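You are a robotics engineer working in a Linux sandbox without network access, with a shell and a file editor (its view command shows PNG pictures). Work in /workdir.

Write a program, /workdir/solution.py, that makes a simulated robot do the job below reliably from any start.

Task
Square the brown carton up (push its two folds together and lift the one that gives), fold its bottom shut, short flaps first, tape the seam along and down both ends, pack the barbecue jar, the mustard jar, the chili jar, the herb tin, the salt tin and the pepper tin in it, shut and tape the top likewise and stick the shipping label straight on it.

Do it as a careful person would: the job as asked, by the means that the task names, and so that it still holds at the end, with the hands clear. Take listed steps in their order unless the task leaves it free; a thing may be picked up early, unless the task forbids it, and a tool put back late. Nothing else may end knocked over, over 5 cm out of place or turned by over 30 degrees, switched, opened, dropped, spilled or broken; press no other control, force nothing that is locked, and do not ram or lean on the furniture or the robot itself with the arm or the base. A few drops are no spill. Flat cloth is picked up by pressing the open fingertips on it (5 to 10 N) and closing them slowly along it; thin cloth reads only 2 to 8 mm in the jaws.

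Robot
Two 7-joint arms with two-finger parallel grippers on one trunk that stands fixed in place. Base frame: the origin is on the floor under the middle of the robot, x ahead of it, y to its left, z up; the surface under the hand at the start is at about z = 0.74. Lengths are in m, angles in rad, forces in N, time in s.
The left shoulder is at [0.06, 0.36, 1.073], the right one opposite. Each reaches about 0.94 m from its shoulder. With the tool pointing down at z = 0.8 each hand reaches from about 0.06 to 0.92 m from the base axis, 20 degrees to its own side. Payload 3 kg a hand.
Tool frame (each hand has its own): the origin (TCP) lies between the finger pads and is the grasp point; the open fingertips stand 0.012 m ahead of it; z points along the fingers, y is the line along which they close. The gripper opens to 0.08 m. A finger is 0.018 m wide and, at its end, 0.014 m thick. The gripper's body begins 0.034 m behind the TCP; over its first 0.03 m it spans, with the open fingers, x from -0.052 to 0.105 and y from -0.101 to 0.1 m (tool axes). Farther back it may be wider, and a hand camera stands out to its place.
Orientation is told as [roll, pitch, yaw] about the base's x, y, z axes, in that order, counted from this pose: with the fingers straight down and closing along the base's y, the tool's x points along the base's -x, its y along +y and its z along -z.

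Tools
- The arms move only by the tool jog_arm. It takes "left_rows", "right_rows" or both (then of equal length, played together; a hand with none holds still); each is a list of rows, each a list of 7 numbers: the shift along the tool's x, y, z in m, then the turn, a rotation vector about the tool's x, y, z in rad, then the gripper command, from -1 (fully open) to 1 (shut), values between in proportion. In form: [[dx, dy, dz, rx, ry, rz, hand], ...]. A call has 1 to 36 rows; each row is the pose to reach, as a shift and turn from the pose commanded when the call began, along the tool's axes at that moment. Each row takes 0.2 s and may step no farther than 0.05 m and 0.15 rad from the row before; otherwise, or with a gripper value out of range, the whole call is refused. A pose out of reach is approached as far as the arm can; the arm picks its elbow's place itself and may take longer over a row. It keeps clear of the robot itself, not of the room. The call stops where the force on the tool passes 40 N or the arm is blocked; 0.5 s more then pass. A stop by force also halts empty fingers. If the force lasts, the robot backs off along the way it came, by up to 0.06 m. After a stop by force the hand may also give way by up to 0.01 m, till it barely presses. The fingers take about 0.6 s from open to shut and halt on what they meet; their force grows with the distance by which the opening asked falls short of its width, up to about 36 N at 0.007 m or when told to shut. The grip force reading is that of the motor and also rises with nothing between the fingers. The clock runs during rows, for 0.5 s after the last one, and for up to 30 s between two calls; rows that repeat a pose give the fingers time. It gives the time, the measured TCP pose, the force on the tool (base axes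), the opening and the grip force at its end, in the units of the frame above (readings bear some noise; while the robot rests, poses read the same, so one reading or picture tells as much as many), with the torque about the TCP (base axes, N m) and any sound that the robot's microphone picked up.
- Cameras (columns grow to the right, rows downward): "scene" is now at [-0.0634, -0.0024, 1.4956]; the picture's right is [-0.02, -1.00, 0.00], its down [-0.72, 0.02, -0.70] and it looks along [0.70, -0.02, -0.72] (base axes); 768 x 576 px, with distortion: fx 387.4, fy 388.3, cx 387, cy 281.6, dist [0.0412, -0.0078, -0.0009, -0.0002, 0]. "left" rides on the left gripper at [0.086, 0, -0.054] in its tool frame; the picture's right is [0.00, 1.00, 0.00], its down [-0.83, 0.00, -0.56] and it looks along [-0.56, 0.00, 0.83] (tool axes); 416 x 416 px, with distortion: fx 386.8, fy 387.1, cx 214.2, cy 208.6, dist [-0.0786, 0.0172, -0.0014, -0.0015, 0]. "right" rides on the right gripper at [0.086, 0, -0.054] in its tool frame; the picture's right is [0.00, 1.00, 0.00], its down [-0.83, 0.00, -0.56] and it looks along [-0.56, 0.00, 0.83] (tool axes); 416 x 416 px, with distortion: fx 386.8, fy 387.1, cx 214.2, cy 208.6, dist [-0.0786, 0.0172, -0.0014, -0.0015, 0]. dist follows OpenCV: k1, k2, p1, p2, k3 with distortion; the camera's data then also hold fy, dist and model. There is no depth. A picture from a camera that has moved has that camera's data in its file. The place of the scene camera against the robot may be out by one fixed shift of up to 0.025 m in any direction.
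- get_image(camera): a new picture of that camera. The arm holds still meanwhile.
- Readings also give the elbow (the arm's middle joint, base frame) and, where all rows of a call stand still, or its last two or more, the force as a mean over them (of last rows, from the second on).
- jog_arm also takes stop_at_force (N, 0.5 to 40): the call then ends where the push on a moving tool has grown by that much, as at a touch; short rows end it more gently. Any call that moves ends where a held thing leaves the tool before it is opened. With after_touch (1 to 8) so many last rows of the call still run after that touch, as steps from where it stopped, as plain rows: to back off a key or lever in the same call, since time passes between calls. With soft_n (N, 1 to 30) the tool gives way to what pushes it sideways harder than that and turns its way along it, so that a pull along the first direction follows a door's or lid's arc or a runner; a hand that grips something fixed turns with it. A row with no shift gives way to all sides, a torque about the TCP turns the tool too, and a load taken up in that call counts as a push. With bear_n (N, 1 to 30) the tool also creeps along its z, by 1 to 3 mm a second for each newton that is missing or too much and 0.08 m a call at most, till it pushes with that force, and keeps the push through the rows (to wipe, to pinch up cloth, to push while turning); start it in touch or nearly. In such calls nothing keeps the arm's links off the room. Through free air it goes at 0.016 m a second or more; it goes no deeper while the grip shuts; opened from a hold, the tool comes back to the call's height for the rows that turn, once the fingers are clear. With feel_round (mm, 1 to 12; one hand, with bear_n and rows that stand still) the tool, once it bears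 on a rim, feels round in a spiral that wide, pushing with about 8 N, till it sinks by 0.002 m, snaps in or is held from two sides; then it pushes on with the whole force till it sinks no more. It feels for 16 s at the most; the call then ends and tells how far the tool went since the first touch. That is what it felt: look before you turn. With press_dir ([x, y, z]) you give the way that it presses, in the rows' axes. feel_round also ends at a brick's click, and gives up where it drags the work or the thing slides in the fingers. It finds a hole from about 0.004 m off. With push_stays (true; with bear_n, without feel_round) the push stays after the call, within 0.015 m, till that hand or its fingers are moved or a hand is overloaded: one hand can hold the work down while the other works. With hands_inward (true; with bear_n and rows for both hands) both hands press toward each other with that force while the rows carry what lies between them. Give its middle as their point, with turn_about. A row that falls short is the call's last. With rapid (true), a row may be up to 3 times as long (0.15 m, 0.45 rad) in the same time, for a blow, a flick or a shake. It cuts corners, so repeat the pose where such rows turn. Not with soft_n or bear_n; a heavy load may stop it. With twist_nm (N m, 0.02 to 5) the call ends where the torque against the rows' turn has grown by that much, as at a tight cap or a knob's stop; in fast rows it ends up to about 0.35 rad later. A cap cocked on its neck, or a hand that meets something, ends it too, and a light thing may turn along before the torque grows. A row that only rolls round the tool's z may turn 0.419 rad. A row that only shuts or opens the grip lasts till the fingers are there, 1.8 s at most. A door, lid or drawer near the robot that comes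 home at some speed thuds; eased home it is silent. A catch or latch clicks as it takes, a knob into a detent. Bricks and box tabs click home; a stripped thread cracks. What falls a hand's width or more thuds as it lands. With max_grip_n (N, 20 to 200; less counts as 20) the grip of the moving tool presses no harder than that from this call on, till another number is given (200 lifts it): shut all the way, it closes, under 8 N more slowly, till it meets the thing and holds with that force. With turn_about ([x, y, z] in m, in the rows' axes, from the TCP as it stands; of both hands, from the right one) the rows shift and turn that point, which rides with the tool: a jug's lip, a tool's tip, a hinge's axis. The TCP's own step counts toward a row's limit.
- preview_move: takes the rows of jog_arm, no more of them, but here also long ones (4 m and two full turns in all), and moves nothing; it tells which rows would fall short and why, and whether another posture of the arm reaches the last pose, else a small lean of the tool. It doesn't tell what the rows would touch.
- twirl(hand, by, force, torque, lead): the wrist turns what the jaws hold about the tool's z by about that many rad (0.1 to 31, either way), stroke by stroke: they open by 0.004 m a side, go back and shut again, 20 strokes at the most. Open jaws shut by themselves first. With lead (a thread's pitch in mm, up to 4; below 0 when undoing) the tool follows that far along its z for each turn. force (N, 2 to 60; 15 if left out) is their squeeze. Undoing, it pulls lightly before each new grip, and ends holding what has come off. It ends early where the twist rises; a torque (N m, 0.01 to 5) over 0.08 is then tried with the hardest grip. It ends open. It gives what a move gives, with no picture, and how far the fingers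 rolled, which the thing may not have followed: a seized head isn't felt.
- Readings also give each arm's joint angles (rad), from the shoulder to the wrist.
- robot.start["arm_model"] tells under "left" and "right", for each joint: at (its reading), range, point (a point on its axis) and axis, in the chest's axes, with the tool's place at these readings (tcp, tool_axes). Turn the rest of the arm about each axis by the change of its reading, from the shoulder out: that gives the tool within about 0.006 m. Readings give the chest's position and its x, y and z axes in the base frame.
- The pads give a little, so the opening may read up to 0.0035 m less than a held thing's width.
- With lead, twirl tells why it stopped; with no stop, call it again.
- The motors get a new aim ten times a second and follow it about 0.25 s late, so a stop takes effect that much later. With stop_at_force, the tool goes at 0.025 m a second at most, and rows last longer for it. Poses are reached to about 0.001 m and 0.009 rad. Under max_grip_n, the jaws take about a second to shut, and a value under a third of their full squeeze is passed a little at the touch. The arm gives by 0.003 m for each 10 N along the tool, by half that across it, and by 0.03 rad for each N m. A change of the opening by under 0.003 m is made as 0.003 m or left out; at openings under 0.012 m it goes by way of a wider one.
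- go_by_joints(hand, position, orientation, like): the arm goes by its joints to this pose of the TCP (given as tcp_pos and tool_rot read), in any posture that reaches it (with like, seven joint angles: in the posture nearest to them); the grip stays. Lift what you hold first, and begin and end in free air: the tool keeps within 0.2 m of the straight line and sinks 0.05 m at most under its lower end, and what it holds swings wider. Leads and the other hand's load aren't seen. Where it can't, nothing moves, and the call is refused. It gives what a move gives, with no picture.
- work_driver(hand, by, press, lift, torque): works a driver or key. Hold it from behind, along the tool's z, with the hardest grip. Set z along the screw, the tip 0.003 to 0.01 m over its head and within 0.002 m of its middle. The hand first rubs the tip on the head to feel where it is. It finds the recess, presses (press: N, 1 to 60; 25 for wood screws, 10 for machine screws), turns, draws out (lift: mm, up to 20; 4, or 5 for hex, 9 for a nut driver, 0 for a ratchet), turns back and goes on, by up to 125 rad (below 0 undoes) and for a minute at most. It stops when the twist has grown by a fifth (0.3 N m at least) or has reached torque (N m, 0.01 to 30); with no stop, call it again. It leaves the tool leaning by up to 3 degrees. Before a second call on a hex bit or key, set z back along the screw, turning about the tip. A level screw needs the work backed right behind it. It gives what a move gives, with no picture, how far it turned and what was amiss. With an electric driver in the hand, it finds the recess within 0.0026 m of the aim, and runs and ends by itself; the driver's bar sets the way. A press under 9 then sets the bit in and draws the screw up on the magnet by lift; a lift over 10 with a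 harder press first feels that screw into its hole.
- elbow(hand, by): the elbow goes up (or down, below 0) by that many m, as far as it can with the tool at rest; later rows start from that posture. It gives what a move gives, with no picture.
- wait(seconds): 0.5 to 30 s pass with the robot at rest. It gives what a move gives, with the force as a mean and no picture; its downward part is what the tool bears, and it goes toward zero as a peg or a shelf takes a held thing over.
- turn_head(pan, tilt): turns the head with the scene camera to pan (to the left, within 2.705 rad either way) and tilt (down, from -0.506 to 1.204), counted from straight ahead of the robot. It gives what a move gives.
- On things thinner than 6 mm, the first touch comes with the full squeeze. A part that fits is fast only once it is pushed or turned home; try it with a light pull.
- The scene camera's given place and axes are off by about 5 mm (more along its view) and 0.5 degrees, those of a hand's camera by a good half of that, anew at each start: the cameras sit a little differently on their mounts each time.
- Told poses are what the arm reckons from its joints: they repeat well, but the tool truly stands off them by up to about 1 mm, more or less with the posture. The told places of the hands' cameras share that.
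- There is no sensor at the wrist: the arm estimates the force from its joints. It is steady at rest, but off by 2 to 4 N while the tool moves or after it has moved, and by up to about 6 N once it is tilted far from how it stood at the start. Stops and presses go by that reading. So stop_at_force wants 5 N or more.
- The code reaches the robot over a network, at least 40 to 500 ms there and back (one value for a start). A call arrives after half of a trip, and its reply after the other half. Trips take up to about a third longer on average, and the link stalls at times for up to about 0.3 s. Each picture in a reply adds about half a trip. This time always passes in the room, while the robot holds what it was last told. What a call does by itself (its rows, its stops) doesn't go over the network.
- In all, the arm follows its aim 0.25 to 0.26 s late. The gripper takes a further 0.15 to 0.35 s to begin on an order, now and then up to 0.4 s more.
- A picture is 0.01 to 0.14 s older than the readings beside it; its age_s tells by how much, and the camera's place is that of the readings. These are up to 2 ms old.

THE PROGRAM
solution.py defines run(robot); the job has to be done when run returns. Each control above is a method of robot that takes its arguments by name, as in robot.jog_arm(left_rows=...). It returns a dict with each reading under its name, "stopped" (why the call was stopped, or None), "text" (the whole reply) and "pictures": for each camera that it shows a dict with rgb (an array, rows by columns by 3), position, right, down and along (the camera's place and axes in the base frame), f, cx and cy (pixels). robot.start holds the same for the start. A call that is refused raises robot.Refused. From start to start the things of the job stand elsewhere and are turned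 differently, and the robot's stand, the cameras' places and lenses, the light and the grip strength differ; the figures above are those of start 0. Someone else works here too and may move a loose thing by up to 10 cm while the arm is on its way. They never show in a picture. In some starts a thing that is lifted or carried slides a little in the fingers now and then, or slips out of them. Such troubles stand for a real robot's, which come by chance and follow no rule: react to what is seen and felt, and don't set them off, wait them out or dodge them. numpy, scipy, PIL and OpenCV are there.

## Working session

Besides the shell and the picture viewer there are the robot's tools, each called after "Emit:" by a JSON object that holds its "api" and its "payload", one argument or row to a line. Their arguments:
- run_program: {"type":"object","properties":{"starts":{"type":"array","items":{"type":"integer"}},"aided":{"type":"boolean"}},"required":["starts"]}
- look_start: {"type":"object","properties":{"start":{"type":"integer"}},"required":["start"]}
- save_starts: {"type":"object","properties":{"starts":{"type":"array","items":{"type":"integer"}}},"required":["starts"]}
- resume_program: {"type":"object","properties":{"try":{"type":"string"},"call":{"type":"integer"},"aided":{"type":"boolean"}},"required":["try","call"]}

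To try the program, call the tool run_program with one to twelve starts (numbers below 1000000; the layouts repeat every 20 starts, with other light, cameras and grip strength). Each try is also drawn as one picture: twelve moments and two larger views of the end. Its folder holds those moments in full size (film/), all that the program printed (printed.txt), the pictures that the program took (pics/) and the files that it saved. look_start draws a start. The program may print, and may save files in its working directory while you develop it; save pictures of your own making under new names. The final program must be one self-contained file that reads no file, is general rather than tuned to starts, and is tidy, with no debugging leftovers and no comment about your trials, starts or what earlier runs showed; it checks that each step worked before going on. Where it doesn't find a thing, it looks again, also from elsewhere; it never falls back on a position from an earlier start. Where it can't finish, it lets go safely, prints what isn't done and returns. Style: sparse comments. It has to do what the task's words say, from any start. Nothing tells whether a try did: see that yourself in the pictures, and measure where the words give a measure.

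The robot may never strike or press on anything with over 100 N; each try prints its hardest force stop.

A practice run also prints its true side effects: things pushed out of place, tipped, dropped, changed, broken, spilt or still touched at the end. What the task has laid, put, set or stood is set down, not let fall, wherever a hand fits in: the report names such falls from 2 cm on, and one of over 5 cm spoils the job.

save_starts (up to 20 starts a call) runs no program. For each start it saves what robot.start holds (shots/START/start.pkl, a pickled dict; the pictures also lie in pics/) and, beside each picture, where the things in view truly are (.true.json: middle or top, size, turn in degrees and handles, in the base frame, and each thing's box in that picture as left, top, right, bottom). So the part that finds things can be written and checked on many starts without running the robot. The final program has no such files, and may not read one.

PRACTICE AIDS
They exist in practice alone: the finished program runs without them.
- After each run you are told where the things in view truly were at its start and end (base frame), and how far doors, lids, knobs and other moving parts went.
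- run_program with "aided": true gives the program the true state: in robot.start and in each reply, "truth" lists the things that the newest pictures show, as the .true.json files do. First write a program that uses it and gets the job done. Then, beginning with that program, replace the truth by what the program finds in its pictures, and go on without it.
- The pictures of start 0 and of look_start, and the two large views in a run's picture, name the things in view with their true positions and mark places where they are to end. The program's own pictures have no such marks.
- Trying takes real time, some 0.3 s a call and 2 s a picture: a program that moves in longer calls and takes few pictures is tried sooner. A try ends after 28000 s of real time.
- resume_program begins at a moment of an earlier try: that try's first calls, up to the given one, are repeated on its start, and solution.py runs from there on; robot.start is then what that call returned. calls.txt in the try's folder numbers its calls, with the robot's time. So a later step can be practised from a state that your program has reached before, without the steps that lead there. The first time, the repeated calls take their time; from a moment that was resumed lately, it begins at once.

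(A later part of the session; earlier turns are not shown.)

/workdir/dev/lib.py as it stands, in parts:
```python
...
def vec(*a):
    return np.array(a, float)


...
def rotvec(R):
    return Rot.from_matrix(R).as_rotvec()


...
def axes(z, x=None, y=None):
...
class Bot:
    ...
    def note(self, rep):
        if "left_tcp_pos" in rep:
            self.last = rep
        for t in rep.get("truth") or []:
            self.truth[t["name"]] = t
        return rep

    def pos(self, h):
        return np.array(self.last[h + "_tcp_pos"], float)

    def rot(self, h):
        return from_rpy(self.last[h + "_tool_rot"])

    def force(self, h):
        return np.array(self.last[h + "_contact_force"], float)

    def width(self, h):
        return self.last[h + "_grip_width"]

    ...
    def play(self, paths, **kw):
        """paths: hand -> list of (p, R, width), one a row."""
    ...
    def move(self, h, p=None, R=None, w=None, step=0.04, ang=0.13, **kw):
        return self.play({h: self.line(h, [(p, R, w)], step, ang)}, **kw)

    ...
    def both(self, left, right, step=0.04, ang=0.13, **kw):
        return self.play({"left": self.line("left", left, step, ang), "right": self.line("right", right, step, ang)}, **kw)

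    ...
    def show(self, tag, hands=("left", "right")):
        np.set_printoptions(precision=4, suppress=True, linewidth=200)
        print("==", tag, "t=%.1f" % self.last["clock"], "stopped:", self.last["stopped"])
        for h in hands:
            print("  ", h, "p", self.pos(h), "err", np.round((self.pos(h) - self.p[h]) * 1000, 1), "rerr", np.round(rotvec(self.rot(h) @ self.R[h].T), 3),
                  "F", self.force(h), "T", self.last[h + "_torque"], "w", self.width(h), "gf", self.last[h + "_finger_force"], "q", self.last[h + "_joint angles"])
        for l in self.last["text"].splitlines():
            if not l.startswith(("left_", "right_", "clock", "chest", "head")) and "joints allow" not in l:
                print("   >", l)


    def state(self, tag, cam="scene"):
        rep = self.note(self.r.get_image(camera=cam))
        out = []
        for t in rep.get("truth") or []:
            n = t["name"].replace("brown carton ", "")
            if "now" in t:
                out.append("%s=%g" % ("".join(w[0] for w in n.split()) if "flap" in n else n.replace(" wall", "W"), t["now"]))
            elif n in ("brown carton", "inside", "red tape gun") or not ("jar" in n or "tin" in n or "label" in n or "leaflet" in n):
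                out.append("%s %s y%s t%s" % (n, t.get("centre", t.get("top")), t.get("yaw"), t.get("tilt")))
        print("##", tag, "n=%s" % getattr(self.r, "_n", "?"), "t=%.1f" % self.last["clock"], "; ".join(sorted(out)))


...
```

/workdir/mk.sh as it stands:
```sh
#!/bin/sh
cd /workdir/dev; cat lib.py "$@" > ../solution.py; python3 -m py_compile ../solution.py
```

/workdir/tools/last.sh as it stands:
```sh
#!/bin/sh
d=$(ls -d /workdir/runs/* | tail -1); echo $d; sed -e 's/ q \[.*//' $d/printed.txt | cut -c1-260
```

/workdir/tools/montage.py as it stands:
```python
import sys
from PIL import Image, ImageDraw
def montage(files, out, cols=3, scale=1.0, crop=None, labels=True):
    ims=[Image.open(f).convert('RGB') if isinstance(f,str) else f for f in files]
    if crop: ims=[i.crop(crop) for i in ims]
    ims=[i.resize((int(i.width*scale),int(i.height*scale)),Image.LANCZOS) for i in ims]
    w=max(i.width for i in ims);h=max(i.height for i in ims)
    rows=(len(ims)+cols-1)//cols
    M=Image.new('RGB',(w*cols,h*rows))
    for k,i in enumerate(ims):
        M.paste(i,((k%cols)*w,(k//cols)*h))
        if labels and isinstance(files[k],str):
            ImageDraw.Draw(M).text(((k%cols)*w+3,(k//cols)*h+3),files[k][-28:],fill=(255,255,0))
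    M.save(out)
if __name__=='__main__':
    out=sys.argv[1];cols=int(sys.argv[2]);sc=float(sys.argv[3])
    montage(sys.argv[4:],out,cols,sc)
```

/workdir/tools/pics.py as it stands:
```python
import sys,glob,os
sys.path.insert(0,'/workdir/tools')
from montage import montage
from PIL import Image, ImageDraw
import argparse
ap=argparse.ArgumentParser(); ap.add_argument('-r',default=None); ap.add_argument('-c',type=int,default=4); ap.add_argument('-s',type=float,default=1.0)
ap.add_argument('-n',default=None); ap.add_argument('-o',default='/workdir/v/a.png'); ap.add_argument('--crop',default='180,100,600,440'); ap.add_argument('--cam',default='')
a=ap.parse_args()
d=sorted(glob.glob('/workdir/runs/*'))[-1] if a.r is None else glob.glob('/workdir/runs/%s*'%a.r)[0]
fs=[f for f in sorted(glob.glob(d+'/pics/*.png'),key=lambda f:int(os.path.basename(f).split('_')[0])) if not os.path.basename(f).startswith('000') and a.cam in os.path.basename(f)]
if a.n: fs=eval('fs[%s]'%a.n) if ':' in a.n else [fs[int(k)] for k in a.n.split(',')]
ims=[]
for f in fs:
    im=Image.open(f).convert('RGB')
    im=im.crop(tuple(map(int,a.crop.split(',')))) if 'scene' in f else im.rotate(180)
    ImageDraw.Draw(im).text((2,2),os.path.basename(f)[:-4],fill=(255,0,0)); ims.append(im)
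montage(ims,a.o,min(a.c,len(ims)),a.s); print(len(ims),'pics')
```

View /workdir/v/a.png

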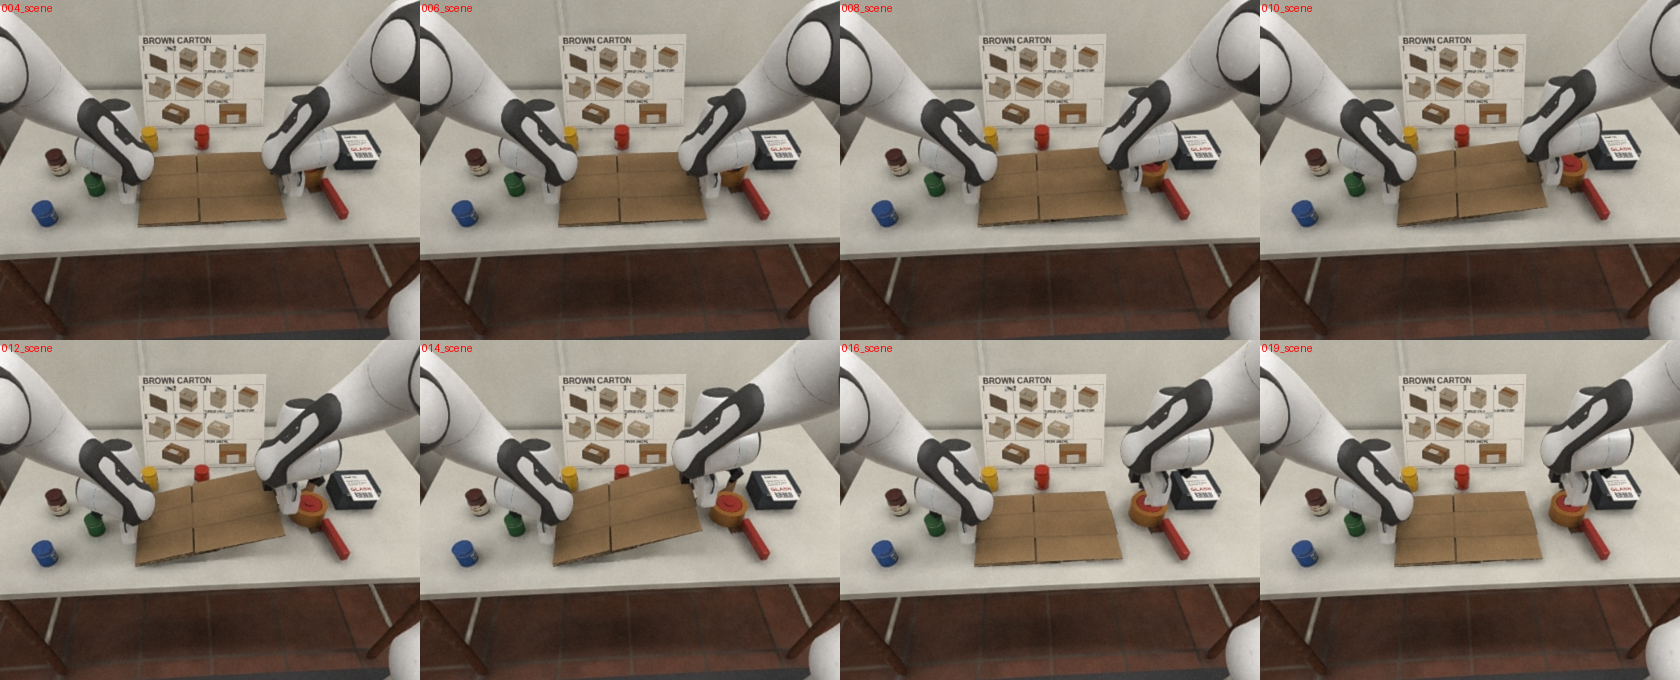

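```bash
cd /workdir; cat > dev/e3.py <<'E'
def tipped(u, lean, side):
    """side -1: left fold. lean > 0: hand leans outward. Returns R and the TCP's offset from the inner tip edge."""
    z = -Z * np.cos(lean) - side * u * np.sin(lean)
    R = axes(z, x=side * u)
    return R, -R[:, 2] * 0.011 + R[:, 0] * 0.009

def run(robot):
    b = Bot(robot)
    ins = b.truth["brown carton inside"]; a = np.radians(ins["yaw"])
    u = vec(np.cos(a), np.sin(a), 0); v = np.cross(Z, u)
    L = vec(*ins["top"][:2], 0.74) + 0.045 * v - 0.12 * u
    for ll, lr, hl, hr in ((0, -0.15, 0.002, 0.004), (0.12, -0.15, 0.003, 0.004), (-0.15, -0.15, 0.002, 0.004)):
        RL, ol = tipped(u, ll, -1); RR, orr = tipped(u, lr, 1)
        pl, pr = L - u * 0.008 + Z * hl + ol, L + u * 0.418 + Z * hr + orr
        b.both([(pl + Z * 0.1, RL, 0.05), (pl + Z * 0.02,)], [(pr + Z * 0.1, RR, 0.05), (pr + Z * 0.02,)])
        b.both([(pl,)], [(pr,)], step=0.01)
        for d in (0.012, 0.018, 0.023):
            b.both([(pl + u * d,)], [(pr - u * d,)], step=0.002); b.show("squeeze")
            b.state("sq")
        b.note(robot.wait(seconds=3)); b.state("wait")
        b.move("right", b.p["right"] + Z * 0.01, step=0.002); b.show("lift"); b.state("lift")
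        b.move("right", b.p["right"] - Z * 0.01, step=0.002)
        b.both([(pl,)], [(pr,)], step=0.005)
    print(b.truth)
E
./mk.sh e3.py
```

```text
(no output)
```

Emit:
{"api": "run_program", "payload": {
  "starts": [4],
  "aided": true
}}

```text
start 4: the program ran to its end; ended at 53 s after 42 calls; force stops 0; side effects: mo carton left is still touched; picture: runs/006_start4/film.png
truly, at the start (base frame, m): brown carton middle [0.585, 0.035, 0.742], turned -90.0 degrees; barbecue jar middle [0.671, 0.405, 0.777], turned -100.0 degrees; brown carton inside top [0.54, 0.035, 0.828], turned -90.0 degrees; mustard jar middle [0.768, 0.135, 0.777], turned 111.0 degrees; chili jar middle [0.772, -0.035, 0.777], turned 102.0 degrees; herb tin middle [0.582, 0.281, 0.769], turned 166.0 degrees; salt tin middle [0.483, 0.392, 0.769], turned 5.0 degrees; pepper tin middle [0.716, 0.299, 0.769], turned 125.0 degrees; shipping label middle [0.66, -0.51, 0.815], turned -90.0 degrees; brown carton back wall middle [0.585, -0.135, 0.752], turned to 178.0 degrees (shut 90.0, open 0.0); brown carton back bottom flap middle [0.491, -0.135, 0.752], turned to 0.0 degrees (shut 90.0, open 0.0); brown carton back top flap middle [0.679, -0.135, 0.752], turned to 0.0 degrees (shut 90.0, open 0.0); brown carton right bottom flap middle [0.495, -0.17, 0.745], turned to -0.0 degrees (shut 90.0, open 0.0); red tape gun middle [0.584, -0.361, 0.769], turned 10.0 degrees; brown carton left wall middle [0.585, 0.07, 0.749], turned to 2.0 degrees (shut 90.0, open 0.0); brown carton front bottom flap middle [0.491, 0.035, 0.742], turned to 0.0 degrees (shut 90.0, open 0.0)
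truly, at the end (base frame, m): brown carton middle [0.586, 0.062, 0.742], turned -90.0 degrees; barbecue jar middle [0.671, 0.405, 0.777], turned -100.0 degrees; brown carton inside top [0.541, 0.062, 0.828], turned -90.0 degrees; mustard jar middle [0.768, 0.135, 0.777], turned 111.0 degrees; chili jar middle [0.772, -0.035, 0.777], turned 102.0 degrees; herb tin middle [0.582, 0.278, 0.769], turned 167.0 degrees; salt tin middle [0.483, 0.392, 0.769], turned 5.0 degrees; pepper tin middle [0.716, 0.299, 0.769], turned 125.0 degrees; shipping label middle [0.66, -0.51, 0.815], turned -90.0 degrees; brown carton left wall middle [0.586, 0.097, 0.748], turned to 2.0 degrees (shut 90.0, open 0.0); red tape gun middle [0.584, -0.361, 0.769], turned 10.0 degrees; brown carton left top flap middle [0.676, 0.096, 0.748], turned to 0.0 degrees (shut 90.0, open 0.0); brown carton left bottom flap middle [0.496, 0.098, 0.748], turned to 0.0 degrees (shut 90.0, open 0.0); brown carton front top flap middle [0.68, 0.061, 0.742], turned to 0.1 degrees (shut 90.0, open 0.0); brown carton front bottom flap middle [0.492, 0.062, 0.742], turned to 0.1 degrees (shut 90.0, open 0.0); brown carton right bottom flap middle [0.494, -0.143, 0.745], turned to -0.0 degrees (shut 90.0, open 0.0)
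truly, parts that move: brown carton back wall turns from 90 (shut) to 0 (open) degrees: 178 at the start, 175 to 178 on the way, 178 at the end; brown carton back bottom flap turns from 90 (shut) to 0 (open) degrees: 0 at the start, 0 to 0 on the way, 0 at the end; brown carton back top flap turns from 90 (shut) to 0 (open) degrees: 0 at the start, 0 to 0 on the way, 0 at the end; brown carton right bottom flap turns from 90 (shut) to 0 (open) degrees: -0 at the start, -0 to -0 on the way, -0 at the end; brown carton left wall turns from 90 (shut) to 0 (open) degrees: 2 at the start, 2 to 5 on the way, 2 at the end; brown carton front bottom flap turns from 90 (shut) to 0 (open) degrees: 0 at the start, 0 to 0.1 on the way, 0.1 at the end; brown carton left bottom flap turns from 90 (shut) to 0 (open) degrees: 0 at the start, 0 to 0 on the way, 0 at the end; brown carton left top flap turns from 90 (shut) to 0 (open) degrees: 0 at the start, 0 to 0 on the way, 0 at the end
14, 0.0], 'yaw': -90.0, 'tilt': 0, 'foot_top_z': [0.814, 0.816]}, 'brown carton back wall': {'name': 'brown carton back wall', 'centre': [0.586, -0.124, 0.752], 'moves': 'turns', 'axis': [-1.0, 0.0, 0.0], 'pivot': [0.586, -0.244, 0.75], 'now': 178.0, 'shut_open': [90.0, 0.0]}, 'brown carton back bottom flap': {'name': 'brown carton back bottom flap', 'centre': [0.491, -0.135, 0.752], 'handles': [[0.456, -0.174, 0.752]], 'moves': 'turns', 'axis': [0.0, -1.0, 0.0], 'pivot': [0.534, -0.135, 0.752], 'now': 0.0, 'shut_open': [90.0, 0.0]}, 'brown carton back top flap': {'name': 'brown carton back top flap', 'centre': [0.679, -0.135, 0.752], 'handles': [[0.713, -0.135, 0.752]], 'moves': 'turns', 'axis': [0.0, 1.0, 0.0], 'pivot': [0.635, -0.134, 0.752], 'now': 0.0, 'shut_open': [90.0, 0.0]}, 'brown carton right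 bottom flap': {'name': 'brown carton right bottom flap', 'centre': [0.494, -0.143, 0.745], 'handles': [[0.46, -0.115, 0.744]], 'moves': 'turns', 'axis': [0.01, 1.0, -0.04], 'pivot': [0.538, -0.143, 0.745], 'now': -0.0, 'shut_open': [90.0, 0.0]}, 'red tape gun': {'name': 'red tape gun', 'centre': [0.584, -0.361, 0.769], 'size': [0.307, 0.125, 0.058], 'yaw': 10.0, 'tilt': 0, 'foot_top_z': [0.74, 0.798], 'handles': [[0.495, -0.394, 0.769]]}, 'brown carton left wall': {'name': 'brown carton left wall', 'centre': [0.586, 0.097, 0.748], 'moves': 'turns', 'axis': [-1.0, 0.01, 0.0], 'pivot': [0.586, 0.012, 0.75], 'now': 2.0, 'shut_open': [90.0, 0.0]}, 'brown carton front bottom flap': {'name': 'brown carton front bottom flap', 'centre': [0.492, 0.062, 0.742], 'handles': [[0.458, 0.102, 0.742]], 'moves': 'turns', 'axis': [0.01, 1.0, 0.0], 'pivot': [0.535, 0.062, 0.742], 'now': 0.1, 'shut_open': [90.0, 0.0]}, 'brown carton left bottom flap': {'name': 'brown carton left bottom flap', 'centre': [0.496, 0.098, 0.748], 'handles': [[0.461, 0.07, 0.749]], 'moves': 'turns', 'axis': [-0.01, -1.0, 0.04], 'pivot': [0.539, 0.097, 0.748], 'now': 0.0, 'shut_open': [90.0, 0.0]}, 'brown carton left top flap': {'name': 'brown carton left top flap', 'centre': [0.676, 0.096, 0.748], 'handles': [[0.711, 0.096, 0.748]], 'moves': 'turns', 'axis': [0.01, 1.0, -0.04], 'pivot': [0.633, 0.096, 0.748], 'now': 0.0, 'shut_open': [90.0, 0.0]}, 'brown carton front top flap': {'name': 'brown carton front top flap', 'centre': [0.68, 0.061, 0.742], 'handles': [[0.715, 0.061, 0.742]], 'moves': 'turns', 'axis': [-0.01, -1.0, 0.0], 'pivot': [0.637, 0.061, 0.742], 'now': 0.1, 'shut_open': [90.0, 0.0]}}
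```

```bash
cd /workdir; tools/last.sh | cut -c1-170 | sed -e 's/rerr \[[^]]*\]//' -e 's/ T \[.*//'
```

```text
/workdir/runs/006_start4
== squeeze t=6.8 stopped: None
   left p [0.5848 0.164  0.753 ] err [-0.2  4.   0. ]  F [-0.7  8.9  3. ]
   right p [ 0.586  -0.2619  0.756 ] err [ 1.  -3.6 -0.2]  F [-1.8 -9.3  1.6]
## sq n=5 t=6.8 backW=178; brown carton [0.586, 0.035, 0.742] y-90.0 t0; btf=0; inside [0.541, 0.035, 0.828] y-90.0 tNone; lbf=0; leftW=2; ltf=0; rbf=-0; red tape gun [0.
== squeeze t=8.3 stopped: None
   left p [0.5852 0.1635 0.753 ] err [0.2 9.5 0. ]  F [-0.4 19.9  4.9]
   right p [ 0.5858 -0.2621  0.756 ] err [ 0.8 -9.8 -0.2]  F [ -0.8 -21.5   2.9]
## sq n=7 t=8.3 backW=178; brown carton [0.586, 0.035, 0.742] y-90.0 t0; btf=0; inside [0.541, 0.035, 0.828] y-90.0 tNone; lbf=0; leftW=2; ltf=0; rbf=-0; red tape gun [0.
== squeeze t=9.7 stopped: None
   left p [0.5857 0.1634 0.7529] err [ 0.7 14.4 -0.1]  F [-1.7 30.4  6.5]
   right p [ 0.5855 -0.2619  0.756 ] err [  0.5 -14.6  -0.2]  F [ -1.4 -32.1   4.5]
## sq n=9 t=9.7 backW=178; brown carton [0.586, 0.035, 0.742] y-90.0 t0; btf=0; inside [0.541, 0.035, 0.828] y-90.0 tNone; lbf=0; leftW=2; ltf=0; rbf=-0; red tape gun [0.
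## wait n=11 t=13.4 backW=178; brown carton [0.586, 0.035, 0.742] y-90.0 t0; btf=0; inside [0.541, 0.035, 0.828] y-90.0 tNone; lbf=0; leftW=2; ltf=0; rbf=-0; red tape gun
== lift t=15.4 stopped: None
   left p [0.586  0.1635 0.7529] err [ 1.  14.5 -0.1]  F [-1.3 30.7  6.4]
   right p [ 0.5856 -0.2614  0.7649] err [  0.6 -14.1  -1.3]  F [ -1.6 -31.8   1.2]
## lift n=13 t=15.4 backW=175; brown carton [0.586, 0.035, 0.742] y-90.0 t0; btf=0; inside [0.542, 0.035, 0.828] y-90.0 tNone; lbf=0; leftW=5; ltf=0; rbf=-0; red tape gun
== squeeze t=23.9 stopped: None
   left p [0.5861 0.1633 0.7588] err [1.1 2.  6. ]  F [-1.   4.7 12.5]
   right p [ 0.5854 -0.259   0.7565] err [ 0.4 -0.7  0.3]  F [ 0.2 -3.1  3. ]
## sq n=19 t=23.9 backW=178; brown carton [0.585, 0.039, 0.742] y-90.0 t0; ftf=0; inside [0.54, 0.039, 0.828] y-90.0 tNone; lbf=0; leftW=2; ltf=0; rbf=-0; red tape gun [0
== squeeze t=25.5 stopped: None
   left p [0.5868 0.1571 0.7596] err [1.8 1.8 6.8]  F [-0.9  4.9 13.9]
   right p [ 0.5852 -0.255   0.7568] err [ 0.2 -2.7  0.6]  F [ 0.7 -7.5  5.1]
## sq n=21 t=25.5 backW=178; brown carton [0.585, 0.042, 0.742] y-90.0 t0; ftf=0; inside [0.54, 0.042, 0.828] y-90.0 tNone; lbf=0; leftW=2; ltf=0; rbf=-0; red tape gun [0
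== squeeze t=26.8 stopped: None
   left p [0.5867 0.1536 0.7599] err [1.7 3.3 7.1]  F [-1.7  7.1 14.6]
   right p [ 0.5854 -0.2523  0.7569] err [ 0.4 -5.   0.7]  F [  0.5 -13.4   5. ]
## sq n=23 t=26.8 backW=178; brown carton [0.585, 0.045, 0.742] y-90.0 t0; ftf=0; inside [0.54, 0.045, 0.828] y-90.0 tNone; lbf=0; leftW=2; ltf=0; rbf=-0; red tape gun [0
## wait n=25 t=30.5 backW=178; brown carton [0.585, 0.046, 0.742] y-90.0 t0; ftf=0; inside [0.54, 0.046, 0.828] y-90.0 tNone; lbf=0; leftW=2; ltf=0; rbf=-0; red tape gun 
== lift t=32.5 stopped: None
   left p [0.5867 0.1534 0.7599] err [1.7 3.1 7.1]  F [-1.3  7.1 14.9]
   right p [ 0.585  -0.2507  0.766 ] err [-0.  -3.4 -0.2]  F [ 0.3 -9.9  0.4]
## lift n=27 t=32.5 backW=178; brown carton [0.585, 0.046, 0.744] y-90.0 t1; ftf=0; inside [0.54, 0.048, 0.831] y-90.0 tNone; lbf=0; leftW=2; ltf=0; rbf=-0; red tape gun 
== squeeze t=41.0 stopped: None
   left p [0.5873 0.1604 0.7607] err [2.3 2.1 6.5]  F [-0.9  5.7 13.4]
   right p [ 0.5853 -0.258   0.7567] err [0.3 0.3 0.5]  F [-0.5 -2.8  0.7]
## sq n=33 t=41.0 brown carton [0.587, 0.055, 0.742] y-90.0 t0; fbf=0.1; ftf=0.1; inside [0.542, 0.055, 0.828] y-90.0 tNone; lbf=0; leftW=2; ltf=0; rbf=-0; red tape gun [
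== squeeze t=42.6 stopped: None
   left p [0.5872 0.1543 0.7607] err [2.2 2.  6.5]  F [ 0.9  7.1 15.5]
   right p [ 0.585  -0.2522  0.7564] err [-0.   0.1  0.2]  F [ 0.2 -1.3  0.6]
## sq n=35 t=42.6 backW=178; brown carton [0.587, 0.049, 0.742] y-90.0 t0; ftf=0.1; inside [0.542, 0.049, 0.828] y-90.0 tNone; lbf=0; leftW=2; ltf=0; rbf=-0; red tape gun
== squeeze t=43.9 stopped: None
   left p [0.5874 0.1523 0.7607] err [2.4 5.  6.5]  F [-0.5 13.  15.4]
   right p [ 0.5853 -0.2506  0.7565] err [ 0.3 -3.3  0.3]  F [-0.7 -7.9  0.4]
## sq n=37 t=43.9 backW=178; brown carton [0.587, 0.047, 0.742] y-90.0 t0; ftf=0.1; inside [0.542, 0.047, 0.828] y-90.0 tNone; lbf=0; leftW=2; ltf=0; rbf=-0; red tape gun
## wait n=39 t=47.6 backW=178; brown carton [0.587, 0.047, 0.742] y-90.0 t0; ftf=0.1; inside [0.542, 0.047, 0.828] y-90.0 tNone; lbf=0; leftW=2; ltf=0; rbf=-0; red tape g
== lift t=49.6 stopped: None
   left p [0.5875 0.1518 0.7611] err [2.5 4.5 6.9]  F [-0.4 12.4 16. ]
   right p [ 0.5849 -0.2505  0.7647] err [-0.1 -3.2 -1.5]  F [-0.6 -7.3 -1.5]
## lift n=41 t=49.6 backW=178; brown carton [0.587, 0.047, 0.744] y-90.0 t1; ftf=0.1; inside [0.542, 0.049, 0.831] y-90.0 tNone; lbf=0; leftW=2; ltf=0; rbf=-0; red tape g
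{'brown carton': {'name': 'brown carton', 'centre': [0.586, 0.062, 0.742], 'size': [0.24, 0.101, 0.004], 'yaw': -90.0, 'tilt': 0, 'foot_top_z': [0.74, 0.743]}, 'barbecue 
```

```bash
cd /workdir
python3 - <<'E'
s=open('dev/lib.py').read()
s=s.replace('''            print("  ", h, "p", self.pos(h), "err", np.round((self.pos(h) - self.p[h]) * 1000, 1), "rerr", np.round(rotvec(self.rot(h) @ self.R[h].T), 3),
                  "F", self.force(h), "T", self.last[h + "_torque"], "w", self.width(h), "gf", self.last[h + "_finger_force"], "q", self.last[h + "_joint angles"])''',
'''            print("  ", h[0], np.round(self.pos(h), 3), "e", np.round((self.pos(h) - self.p[h]) * 1000).astype(int), "r%.2f" % np.linalg.norm(rotvec(self.rot(h) @ self.R[h].T)),
                  "F", self.force(h), "T", self.last[h + "_torque"], "w", self.width(h), "gf", self.last[h + "_finger_force"], "q", np.round(self.last[h + "_joint angles"], 1))''')
s=s.replace('''elif n in ("brown carton", "inside", "red tape gun") or not ("jar" in n or "tin" in n or "label" in n or "leaflet" in n):''','''elif n in also or not ("jar" in n or "tin" in n or "label" in n or "leaflet" in n or "gun" in n):''')
s=s.replace('def state(self, tag, cam="scene"):','def state(self, tag, cam="scene", also=()):')
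s+='''

def quiet():
    for _ in range(1600):
        print()

'''
open('dev/lib.py','w').write(s)
E
sed -i 's/sed -e .s\/ q .*cut -c1-260/grep -v "^$" $d\/printed.txt | sed -e "${Q:-s\/ q \\[.*\/\/}" | cut -c1-260/' tools/last.sh; cat tools/last.sh
cat > dev/e3.py <<'E'
def tipped(u, lean, side):
    """side -1: left fold. lean > 0: hand leans outward. Returns R and the TCP's offset from the inner tip edge."""
    z = -Z * np.cos(lean) - side * u * np.sin(lean)
    R = axes(z, x=side * u)
    return R, -R[:, 2] * 0.011 + R[:, 0] * 0.009

def run(robot):
    b = Bot(robot)
    ins = b.truth["brown carton inside"]; a = np.radians(ins["yaw"])
    u = vec(np.cos(a), np.sin(a), 0); v = np.cross(Z, u)
    L = vec(*ins["top"][:2], 0.74) + 0.045 * v - 0.12 * u
    RL, ol = tipped(u, 0, -1); RR, orr = tipped(u, -0.15, 1)
    pl, pr = L - u * 0.008 + Z * 0.002 + ol, L + u * 0.418 + Z * 0.004 + orr
    b.both([(pl + Z * 0.1, RL, 0.05), (pl + Z * 0.02,)], [(pr + Z * 0.1, RR, 0.05), (pr + Z * 0.02,)])
    b.both([(pl,)], [(pr,)], step=0.01)
    b.both([(pl + u * 0.023,)], [(pr - u * 0.023,)], step=0.003); b.show("squeeze")
    def poses(deg):
        th = np.radians(deg)
        give = np.interp(deg, [2, 6, 12, 25, 40], [0.015, 0.015, 0.008, 0.004, 0.0])
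        lean = np.radians(np.interp(deg, [35, 70, 110], [0, 28, 62]))
        h = max(0.002, 0.117 * np.sin(lean) - 0.058 * np.cos(lean))
        R, o = tipped(u, lean, -1)
        shift = np.interp(deg, [2, 70, 110], [0, 0.11, 0.15])
        A = L + u * shift
        left = A + u * (give + max(h - 0.004, 0) / np.tan(th) - 0.004 * np.sin(th) * (deg > 30)) + Z * h + o
        R2, o2 = tipped(u, np.radians(np.interp(deg, [10, 60, 110], [-8.6, 0, 0])), 1)
        below = np.interp(deg, [30, 80], [0, 0.025])
        right = A + u * (0.24 + 0.17 * np.cos(th) + 0.004 * np.sin(th) - give) + Z * (0.004 + 0.17 * (np.sin(th) - 0.035) - below) + o2
        return (left, R, 0.05), (right, R2, 0.05)
    def sweep(a, c, step=1.5):
        P = [poses(d) for d in np.linspace(a, c, int(abs(c - a) / step) + 2)[1:]]
        b.play({"left": [p[0] for p in P], "right": [p[1] for p in P]})
    prev = 2
    for deg in (12, 30, 50, 70, 90, 105):
        sweep(prev, deg); b.show("arc %d" % deg); b.state("arc")
        prev = deg
        if deg >= 70:
            sweep(deg, deg - 40, 3); b.state("back 40")
            b.note(robot.wait(seconds=4)); b.state("waited")
            if deg < 100: sweep(deg - 40, deg, 3)
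    quiet()
E
./mk.sh e3.py
```

```text
#!/bin/sh
d=$(ls -d /workdir/runs/* | tail -1); echo $d; grep -v "^$" $d/printed.txt | sed -e "${Q:-s/ q \[.*//}" | cut -c1-260
```

Emit:
{"api": "run_program", "payload": {
  "starts": [4],
  "aided": true
}}

```text
start 4: the program crashed; ended at 17 s after 12 calls; force stops 2, the hardest at 40 N; side effects: mo carton right is still touched; mo carton left is still touched; picture: runs/007_start4/film.png
truly, at the start (base frame, m): brown carton middle [0.585, 0.035, 0.742], turned -90.0 degrees; barbecue jar middle [0.671, 0.405, 0.777], turned -100.0 degrees; brown carton inside top [0.54, 0.035, 0.828], turned -90.0 degrees; mustard jar middle [0.768, 0.135, 0.777], turned 111.0 degrees; chili jar middle [0.772, -0.035, 0.777], turned 102.0 degrees; herb tin middle [0.582, 0.281, 0.769], turned 166.0 degrees; salt tin middle [0.483, 0.392, 0.769], turned 5.0 degrees; pepper tin middle [0.716, 0.299, 0.769], turned 125.0 degrees; shipping label middle [0.66, -0.51, 0.815], turned -90.0 degrees; brown carton back wall middle [0.585, -0.135, 0.752], turned to 178.0 degrees (shut 90.0, open 0.0); brown carton back bottom flap middle [0.491, -0.135, 0.752], turned to 0.0 degrees (shut 90.0, open 0.0); brown carton back top flap middle [0.679, -0.135, 0.752], turned to 0.0 degrees (shut 90.0, open 0.0); brown carton right bottom flap middle [0.495, -0.17, 0.745], turned to -0.0 degrees (shut 90.0, open 0.0); red tape gun middle [0.584, -0.361, 0.769], turned 10.0 degrees; brown carton left wall middle [0.585, 0.07, 0.749], turned to 2.0 degrees (shut 90.0, open 0.0); brown carton front bottom flap middle [0.491, 0.035, 0.742], turned to 0.0 degrees (shut 90.0, open 0.0)
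truly, at the end (base frame, m): brown carton middle [0.586, -0.034, 0.743], turned -90.0 degrees; barbecue jar middle [0.671, 0.405, 0.777], turned -100.0 degrees; brown carton inside top [0.542, -0.034, 0.83], turned -90.0 degrees; mustard jar middle [0.768, 0.135, 0.777], turned 111.0 degrees; chili jar middle [0.772, -0.035, 0.777], turned 102.0 degrees; herb tin middle [0.582, 0.281, 0.769], turned 166.0 degrees; salt tin middle [0.483, 0.392, 0.769], turned 5.0 degrees; pepper tin middle [0.716, 0.299, 0.769], turned 125.0 degrees; shipping label middle [0.66, -0.51, 0.815], turned -90.0 degrees; brown carton left wall middle [0.587, 0.026, 0.805], turned to 43.4 degrees (shut 90.0, open 0.0); brown carton right wall middle [0.585, -0.217, 0.802], turned to 43.4 degrees (shut 90.0, open 0.0); red tape gun middle [0.584, -0.362, 0.769], turned 10.0 degrees; brown carton left bottom flap middle [0.497, 0.026, 0.805], turned to 0.0 degrees (shut 90.0, open 0.0); brown carton left top flap middle [0.676, 0.025, 0.805], turned to 0.0 degrees (shut 90.0, open 0.0); brown carton back wall middle [0.586, -0.158, 0.863], turned to 136.6 degrees (shut 90.0, open 0.0); brown carton right bottom flap middle [0.495, -0.216, 0.802], turned to -0.0 degrees (shut 90.0, open 0.0)
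truly, parts that move: brown carton back wall turns from 90 (shut) to 0 (open) degrees: 178 at the start, 136.6 to 178 on the way, 136.6 at the end; brown carton back bottom flap turns from 90 (shut) to 0 (open) degrees: 0 at the start, 0 to 0 on the way, 0 at the end; brown carton back top flap turns from 90 (shut) to 0 (open) degrees: 0 at the start, 0 to 0 on the way, 0 at the end; brown carton right bottom flap turns from 90 (shut) to 0 (open) degrees: -0 at the start, -0 to -0 on the way, -0 at the end; brown carton left wall turns from 90 (shut) to 0 (open) degrees: 2 at the start, 2 to 43.4 on the way, 43.4 at the end; brown carton front bottom flap turns from 90 (shut) to 0 (open) degrees: 0 at the start, 0 to 0 on the way, 0 at the end; brown carton left bottom flap turns from 90 (shut) to 0 (open) degrees: 0 at the start, 0 to 0 on the way, 0 at the end; brown carton left top flap turns from 90 (shut) to 0 (open) degrees: 0 at the start, 0 to 0 on the way, 0 at the end
 (the readings are from after the stop); the commanded pose is now the measured one
   l [0.585 0.101 0.753] e [0 0 0] r0.00 F [-0.3  3.1  1.9] T [-0.13, -0.04, -0.05] w 0.0498 gf 0.0 q [ 0.2  0.7  0.3  2.1 -0.1  0.4 -1.1]
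   r [ 0.585 -0.289  0.864] e [0 0 0] r0.00 F [-2.1 -2.7 -0.1] T [-0.34, -0.35, 0.0] w 0.0501 gf 0.1 q [-0.   0.3  0.1  2.3 -0.2  0.6 -1.3]
   > stops so far: 1, the hardest at 40 N
   > stopped in row 13 (left hand): the force on the tool passed its limit at 40 N (the readings are from after the stop); the commanded pose is now the measured one
## arc n=10 t=15.6 backW=139.1; bbf=0; brown carton [0.585, -0.031, 0.743] y-90.0 t0; inside [0.541, -0.03, 0.83] y-90.0 tNone; lbf=0; leftW=40.9; ltf=0; rbf=-0
== arc 70 t=16.7 stopped: stopped in row 2 (left hand): the force on the tool passed its limit at 40 N (the readings are from after the stop); the commanded pose is now the measured one
   l [0.586 0.098 0.753] e [0 0 0] r0.00 F [-0.8  1.8  2.1] T [0.02, -0.08, -0.11] w 0.0501 gf 0.1 q [ 0.1  0.7  0.3  2.1 -0.1  0.3 -1.2]
   r [ 0.585 -0.288  0.868] e [0 0 0] r0.00 F [ 0.2 -3.7  0.8] T [-0.19, -0.1, -0.01] w 0.0501 gf 0.0 q [-0.   0.3  0.2  2.3 -0.1  0.6 -1.3]
   > stops so far: 2, the hardest at 40 N
   > stopped in row 2 (left hand): the force on the tool passed its limit at 40 N (the readings are from after the stop); the commanded pose is now the measured one
## arc n=12 t=16.7 backW=136.7; bbf=0; brown carton [0.586, -0.034, 0.743] y-90.0 t0; inside [0.542, -0.034, 0.83] y-90.0 tNone; lbf=0; leftW=43.3; ltf=0; rbf=-0
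Traceback (most recent call last):
  File "solution.py", line 220, in run
    sweep(deg, deg - 40, 3); b.state("back 40")
    ~~~~~^^^^^^^^^^^^^^^^^^
  File "solution.py", line 214, in sweep
    b.play({"left": [p[0] for p in P], "right": [p[1] for p in P]})
    ~~~~~~^^^^^^^^^^^^^^^^^^^^^^^^^^^^^^^^^^^^^^^^^^^^^^^^^^^^^^^^^
  File "solution.py", line 98, in play
    rep = self.note(self.r.jog_arm(**rows, **kw))
                    ~~~~~~~~~~~~~~^^^^^^^^^^^^^^
Refused: row 1 steps farther than a row can; nothing moved
```

```bash
cd /workdir; tools/last.sh | cut -c1-200 | sed -e 's/ T \[.*//'; python3 tools/pics.py
```

```text
/workdir/runs/007_start4
== squeeze t=7.0 stopped: None
   l [0.586 0.164 0.753] e [ 1 15  0] r0.01 F [-1.2 30.3  6.3]
   r [ 0.585 -0.262  0.756] e [  0 -14   0] r0.01 F [ -0.6 -31.9   5.4]
== arc 12 t=9.0 stopped: None
   l [0.586 0.148 0.753] e [1 8 0] r0.01 F [ 0.2 18.2  4.1]
   r [ 0.585 -0.274  0.786] e [ 0 -7  0] r0.01 F [  0.  -14.6   1.7]
## arc n=6 t=9.0 backW=168; bbf=0; brown carton [0.586, 0.019, 0.742] y-90.0 t0; inside [0.541, 0.019, 0.828] y-90.0 tNone; lbf=0; leftW=12.1; ltf=0; rbf=-0
== arc 30 t=12.3 stopped: None
   l [0.585 0.119 0.753] e [0 3 0] r0.00 F [0.3 8.  1.1]
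   r [ 0.586 -0.287  0.835] e [ 0 -2  0] r0.01 F [-1.2 -5.5  0.8]
## arc n=8 t=12.3 backW=150.1; bbf=0; brown carton [0.586, -0.011, 0.742] y-90.0 t0; inside [0.541, -0.011, 0.828] y-90.0 tNone; lbf=0; leftW=30; ltf=0; rbf=-0
== arc 50 t=15.6 stopped: stopped in row 13 (left hand): the force on the tool passed its limit at 40 N (the readings are from after the stop); the commanded pose is now the measured one
   l [0.585 0.101 0.753] e [0 0 0] r0.00 F [-0.3  3.1  1.9]
   r [ 0.585 -0.289  0.864] e [0 0 0] r0.00 F [-2.1 -2.7 -0.1]
   > stops so far: 1, the hardest at 40 N
   > stopped in row 13 (left hand): the force on the tool passed its limit at 40 N (the readings are from after the stop); the commanded pose is now the measured one
## arc n=10 t=15.6 backW=139.1; bbf=0; brown carton [0.585, -0.031, 0.743] y-90.0 t0; inside [0.541, -0.03, 0.83] y-90.0 tNone; lbf=0; leftW=40.9; ltf=0; rbf=-0
== arc 70 t=16.7 stopped: stopped in row 2 (left hand): the force on the tool passed its limit at 40 N (the readings are from after the stop); the commanded pose is now the measured one
   l [0.586 0.098 0.753] e [0 0 0] r0.00 F [-0.8  1.8  2.1]
   r [ 0.585 -0.288  0.868] e [0 0 0] r0.00 F [ 0.2 -3.7  0.8]
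   > stops so far: 2, the hardest at 40 N
   > stopped in row 2 (left hand): the force on the tool passed its limit at 40 N (the readings are from after the stop); the commanded pose is now the measured one
## arc n=12 t=16.7 backW=136.7; bbf=0; brown carton [0.586, -0.034, 0.743] y-90.0 t0; inside [0.542, -0.034, 0.83] y-90.0 tNone; lbf=0; leftW=43.3; ltf=0; rbf=-0
Traceback (most recent call last):
  File "solution.py", line 220, in run
    sweep(deg, deg - 40, 3); b.state("back 40")
    ~~~~~^^^^^^^^^^^^^^^^^^
  File "solution.py", line 214, in sweep
    b.play({"left": [p[0] for p in P], "right": [p[1] for p in P]})
    ~~~~~~^^^^^^^^^^^^^^^^^^^^^^^^^^^^^^^^^^^^^^^^^^^^^^^^^^^^^^^^^
  File "solution.py", line 98, in play
    rep = self.note(self.r.jog_arm(**rows, **kw))
                    ~~~~~~~~~~~~~~^^^^^^^^^^^^^^
Refused: row 1 steps farther than a row can; nothing moved
4 pics
```

View /workdir/v/a.png

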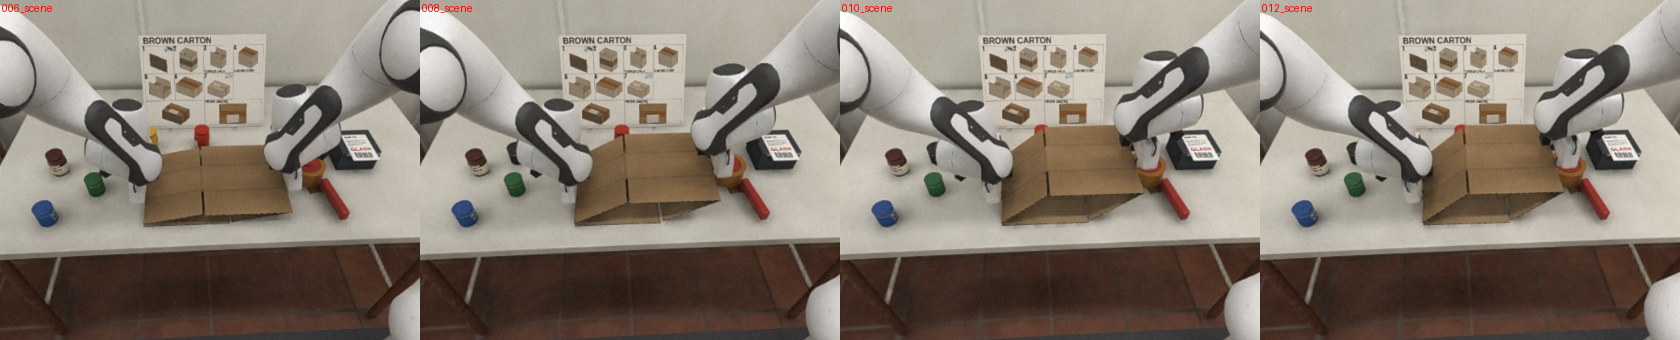

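```bash
cd /workdir; python3 - <<'E'
s=open('dev/e3.py').read()
a=s.index("    prev = 2\n")
s=s[:a]+'''    prev = 2
    for deg in (30, 36, 40, 43, 46, 49, 52, 56):
        r = sweep(prev, deg); b.show("arc %d" % deg); b.state("arc")
        prev = deg
        if r["stopped"]: break
    quiet()
'''
s=s.replace('''        b.play({"left": [p[0]''','''        return b.play({"left": [p[0]''')
open('dev/e3.py','w').write(s)
E
./mk.sh e3.py
```

```text
(no output)
```

Emit:
{"api": "run_program", "payload": {
  "starts": [4],
  "aided": true
}}

```text
start 4: the program ran to its end; ended at 20 s after 17 calls; force stops 1, the hardest at 40 N; side effects: mo carton right is still touched; mo carton left is still touched; picture: runs/008_start4/film.png
truly, at the start (base frame, m): brown carton middle [0.585, 0.035, 0.742], turned -90.0 degrees; barbecue jar middle [0.671, 0.405, 0.777], turned -100.0 degrees; brown carton inside top [0.54, 0.035, 0.828], turned -90.0 degrees; mustard jar middle [0.768, 0.135, 0.777], turned 111.0 degrees; chili jar middle [0.772, -0.035, 0.777], turned 102.0 degrees; herb tin middle [0.582, 0.281, 0.769], turned 166.0 degrees; salt tin middle [0.483, 0.392, 0.769], turned 5.0 degrees; pepper tin middle [0.716, 0.299, 0.769], turned 125.0 degrees; shipping label middle [0.66, -0.51, 0.815], turned -90.0 degrees; brown carton back wall middle [0.585, -0.135, 0.752], turned to 178.0 degrees (shut 90.0, open 0.0); brown carton back bottom flap middle [0.491, -0.135, 0.752], turned to 0.0 degrees (shut 90.0, open 0.0); brown carton back top flap middle [0.679, -0.135, 0.752], turned to 0.0 degrees (shut 90.0, open 0.0); brown carton right bottom flap middle [0.495, -0.17, 0.745], turned to -0.0 degrees (shut 90.0, open 0.0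); red tape gun middle [0.584, -0.361, 0.769], turned 10.0 degrees; brown carton left wall middle [0.585, 0.07, 0.749], turned to 2.0 degrees (shut 90.0, open 0.0); brown carton front bottom flap middle [0.491, 0.035, 0.742], turned to 0.0 degrees (shut 90.0, open 0.0)
truly, at the end (base frame, m): brown carton middle [0.586, -0.036, 0.743], turned -90.0 degrees; barbecue jar middle [0.671, 0.405, 0.777], turned -100.0 degrees; brown carton inside top [0.541, -0.036, 0.83], turned -90.0 degrees; mustard jar middle [0.768, 0.135, 0.777], turned 111.0 degrees; chili jar middle [0.772, -0.035, 0.777], turned 102.0 degrees; herb tin middle [0.582, 0.281, 0.769], turned 166.0 degrees; salt tin middle [0.483, 0.392, 0.769], turned 5.0 degrees; pepper tin middle [0.716, 0.299, 0.769], turned 125.0 degrees; shipping label middle [0.66, -0.51, 0.815], turned -90.0 degrees; brown carton left wall middle [0.586, 0.025, 0.807], turned to 45.7 degrees (shut 90.0, open 0.0); brown carton right wall middle [0.585, -0.217, 0.804], turned to 45.7 degrees (shut 90.0, open 0.0); red tape gun middle [0.584, -0.361, 0.769], turned 10.0 degrees; brown carton left bottom flap middle [0.496, 0.026, 0.808], turned to 0.0 degrees (shut 90.0, open 0.0); brown carton left top flap middle [0.676, 0.025, 0.807], turned to 0.0 degrees (shut 90.0, open 0.0); brown carton back wall middle [0.585, -0.156, 0.868], turned to 134.3 degrees (shut 90.0, open 0.0); brown carton right top flap middle [0.675, -0.218, 0.803], turned to -0.0 degrees (shut 90.0, open 0.0)
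truly, parts that move: brown carton back wall turns from 90 (shut) to 0 (open) degrees: 178 at the start, 134.3 to 178 on the way, 134.3 at the end; brown carton back bottom flap turns from 90 (shut) to 0 (open) degrees: 0 at the start, 0 to 0 on the way, 0 at the end; brown carton back top flap turns from 90 (shut) to 0 (open) degrees: 0 at the start, 0 to 0 on the way, 0 at the end; brown carton right bottom flap turns from 90 (shut) to 0 (open) degrees: -0 at the start, -0 to -0 on the way, -0 at the end; brown carton left wall turns from 90 (shut) to 0 (open) degrees: 2 at the start, 2 to 45.7 on the way, 45.7 at the end; brown carton front bottom flap turns from 90 (shut) to 0 (open) degrees: 0 at the start, 0 to 0 on the way, 0 at the end; brown carton left top flap turns from 90 (shut) to 0 (open) degrees: 0 at the start, 0 to 0 on the way, 0 at the end; brown carton left bottom flap turns from 90 (shut) to 0 (open) degrees: 0 at the start, 0 to 0 on the way, 0 at the end
41, -0.035, 0.829] y-90.0 tNone; lbf=0; leftW=44.8; ltf=0; rbf=-0
== arc 52 t=19.9 stopped: stopped in row 3 (left hand): the force on the tool passed its limit at 40 N (the readings are from after the stop); the commanded pose is now the measured one
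   l [0.586 0.096 0.754] e [0 0 0] r0.00 F [-0.6  1.7  1.1] T [0.04, -0.16, -0.11] w 0.0501 gf 0.0 q [ 0.1  0.7  0.3  2.1 -0.1  0.3 -1.2]
   r [ 0.586 -0.286  0.871] e [0 0 0] r0.00 F [-0.5 -3.9  1.5] T [-0.07, -0.14, 0.03] w 0.0501 gf 0.2 q [-0.   0.3  0.2  2.3 -0.1  0.6 -1.3]
   > stops so far: 1, the hardest at 40 N
   > stopped in row 3 (left hand): the force on the tool passed its limit at 40 N (the readings are from after the stop); the commanded pose is now the measured one
## arc n=18 t=19.9 backW=134.3; brown carton [0.586, -0.036, 0.743] y-90.0 t0; btf=0; inside [0.541, -0.036, 0.83] y-90.0 tNone; lbf=0; leftW=45.7; ltf=0; rbf=-0
```

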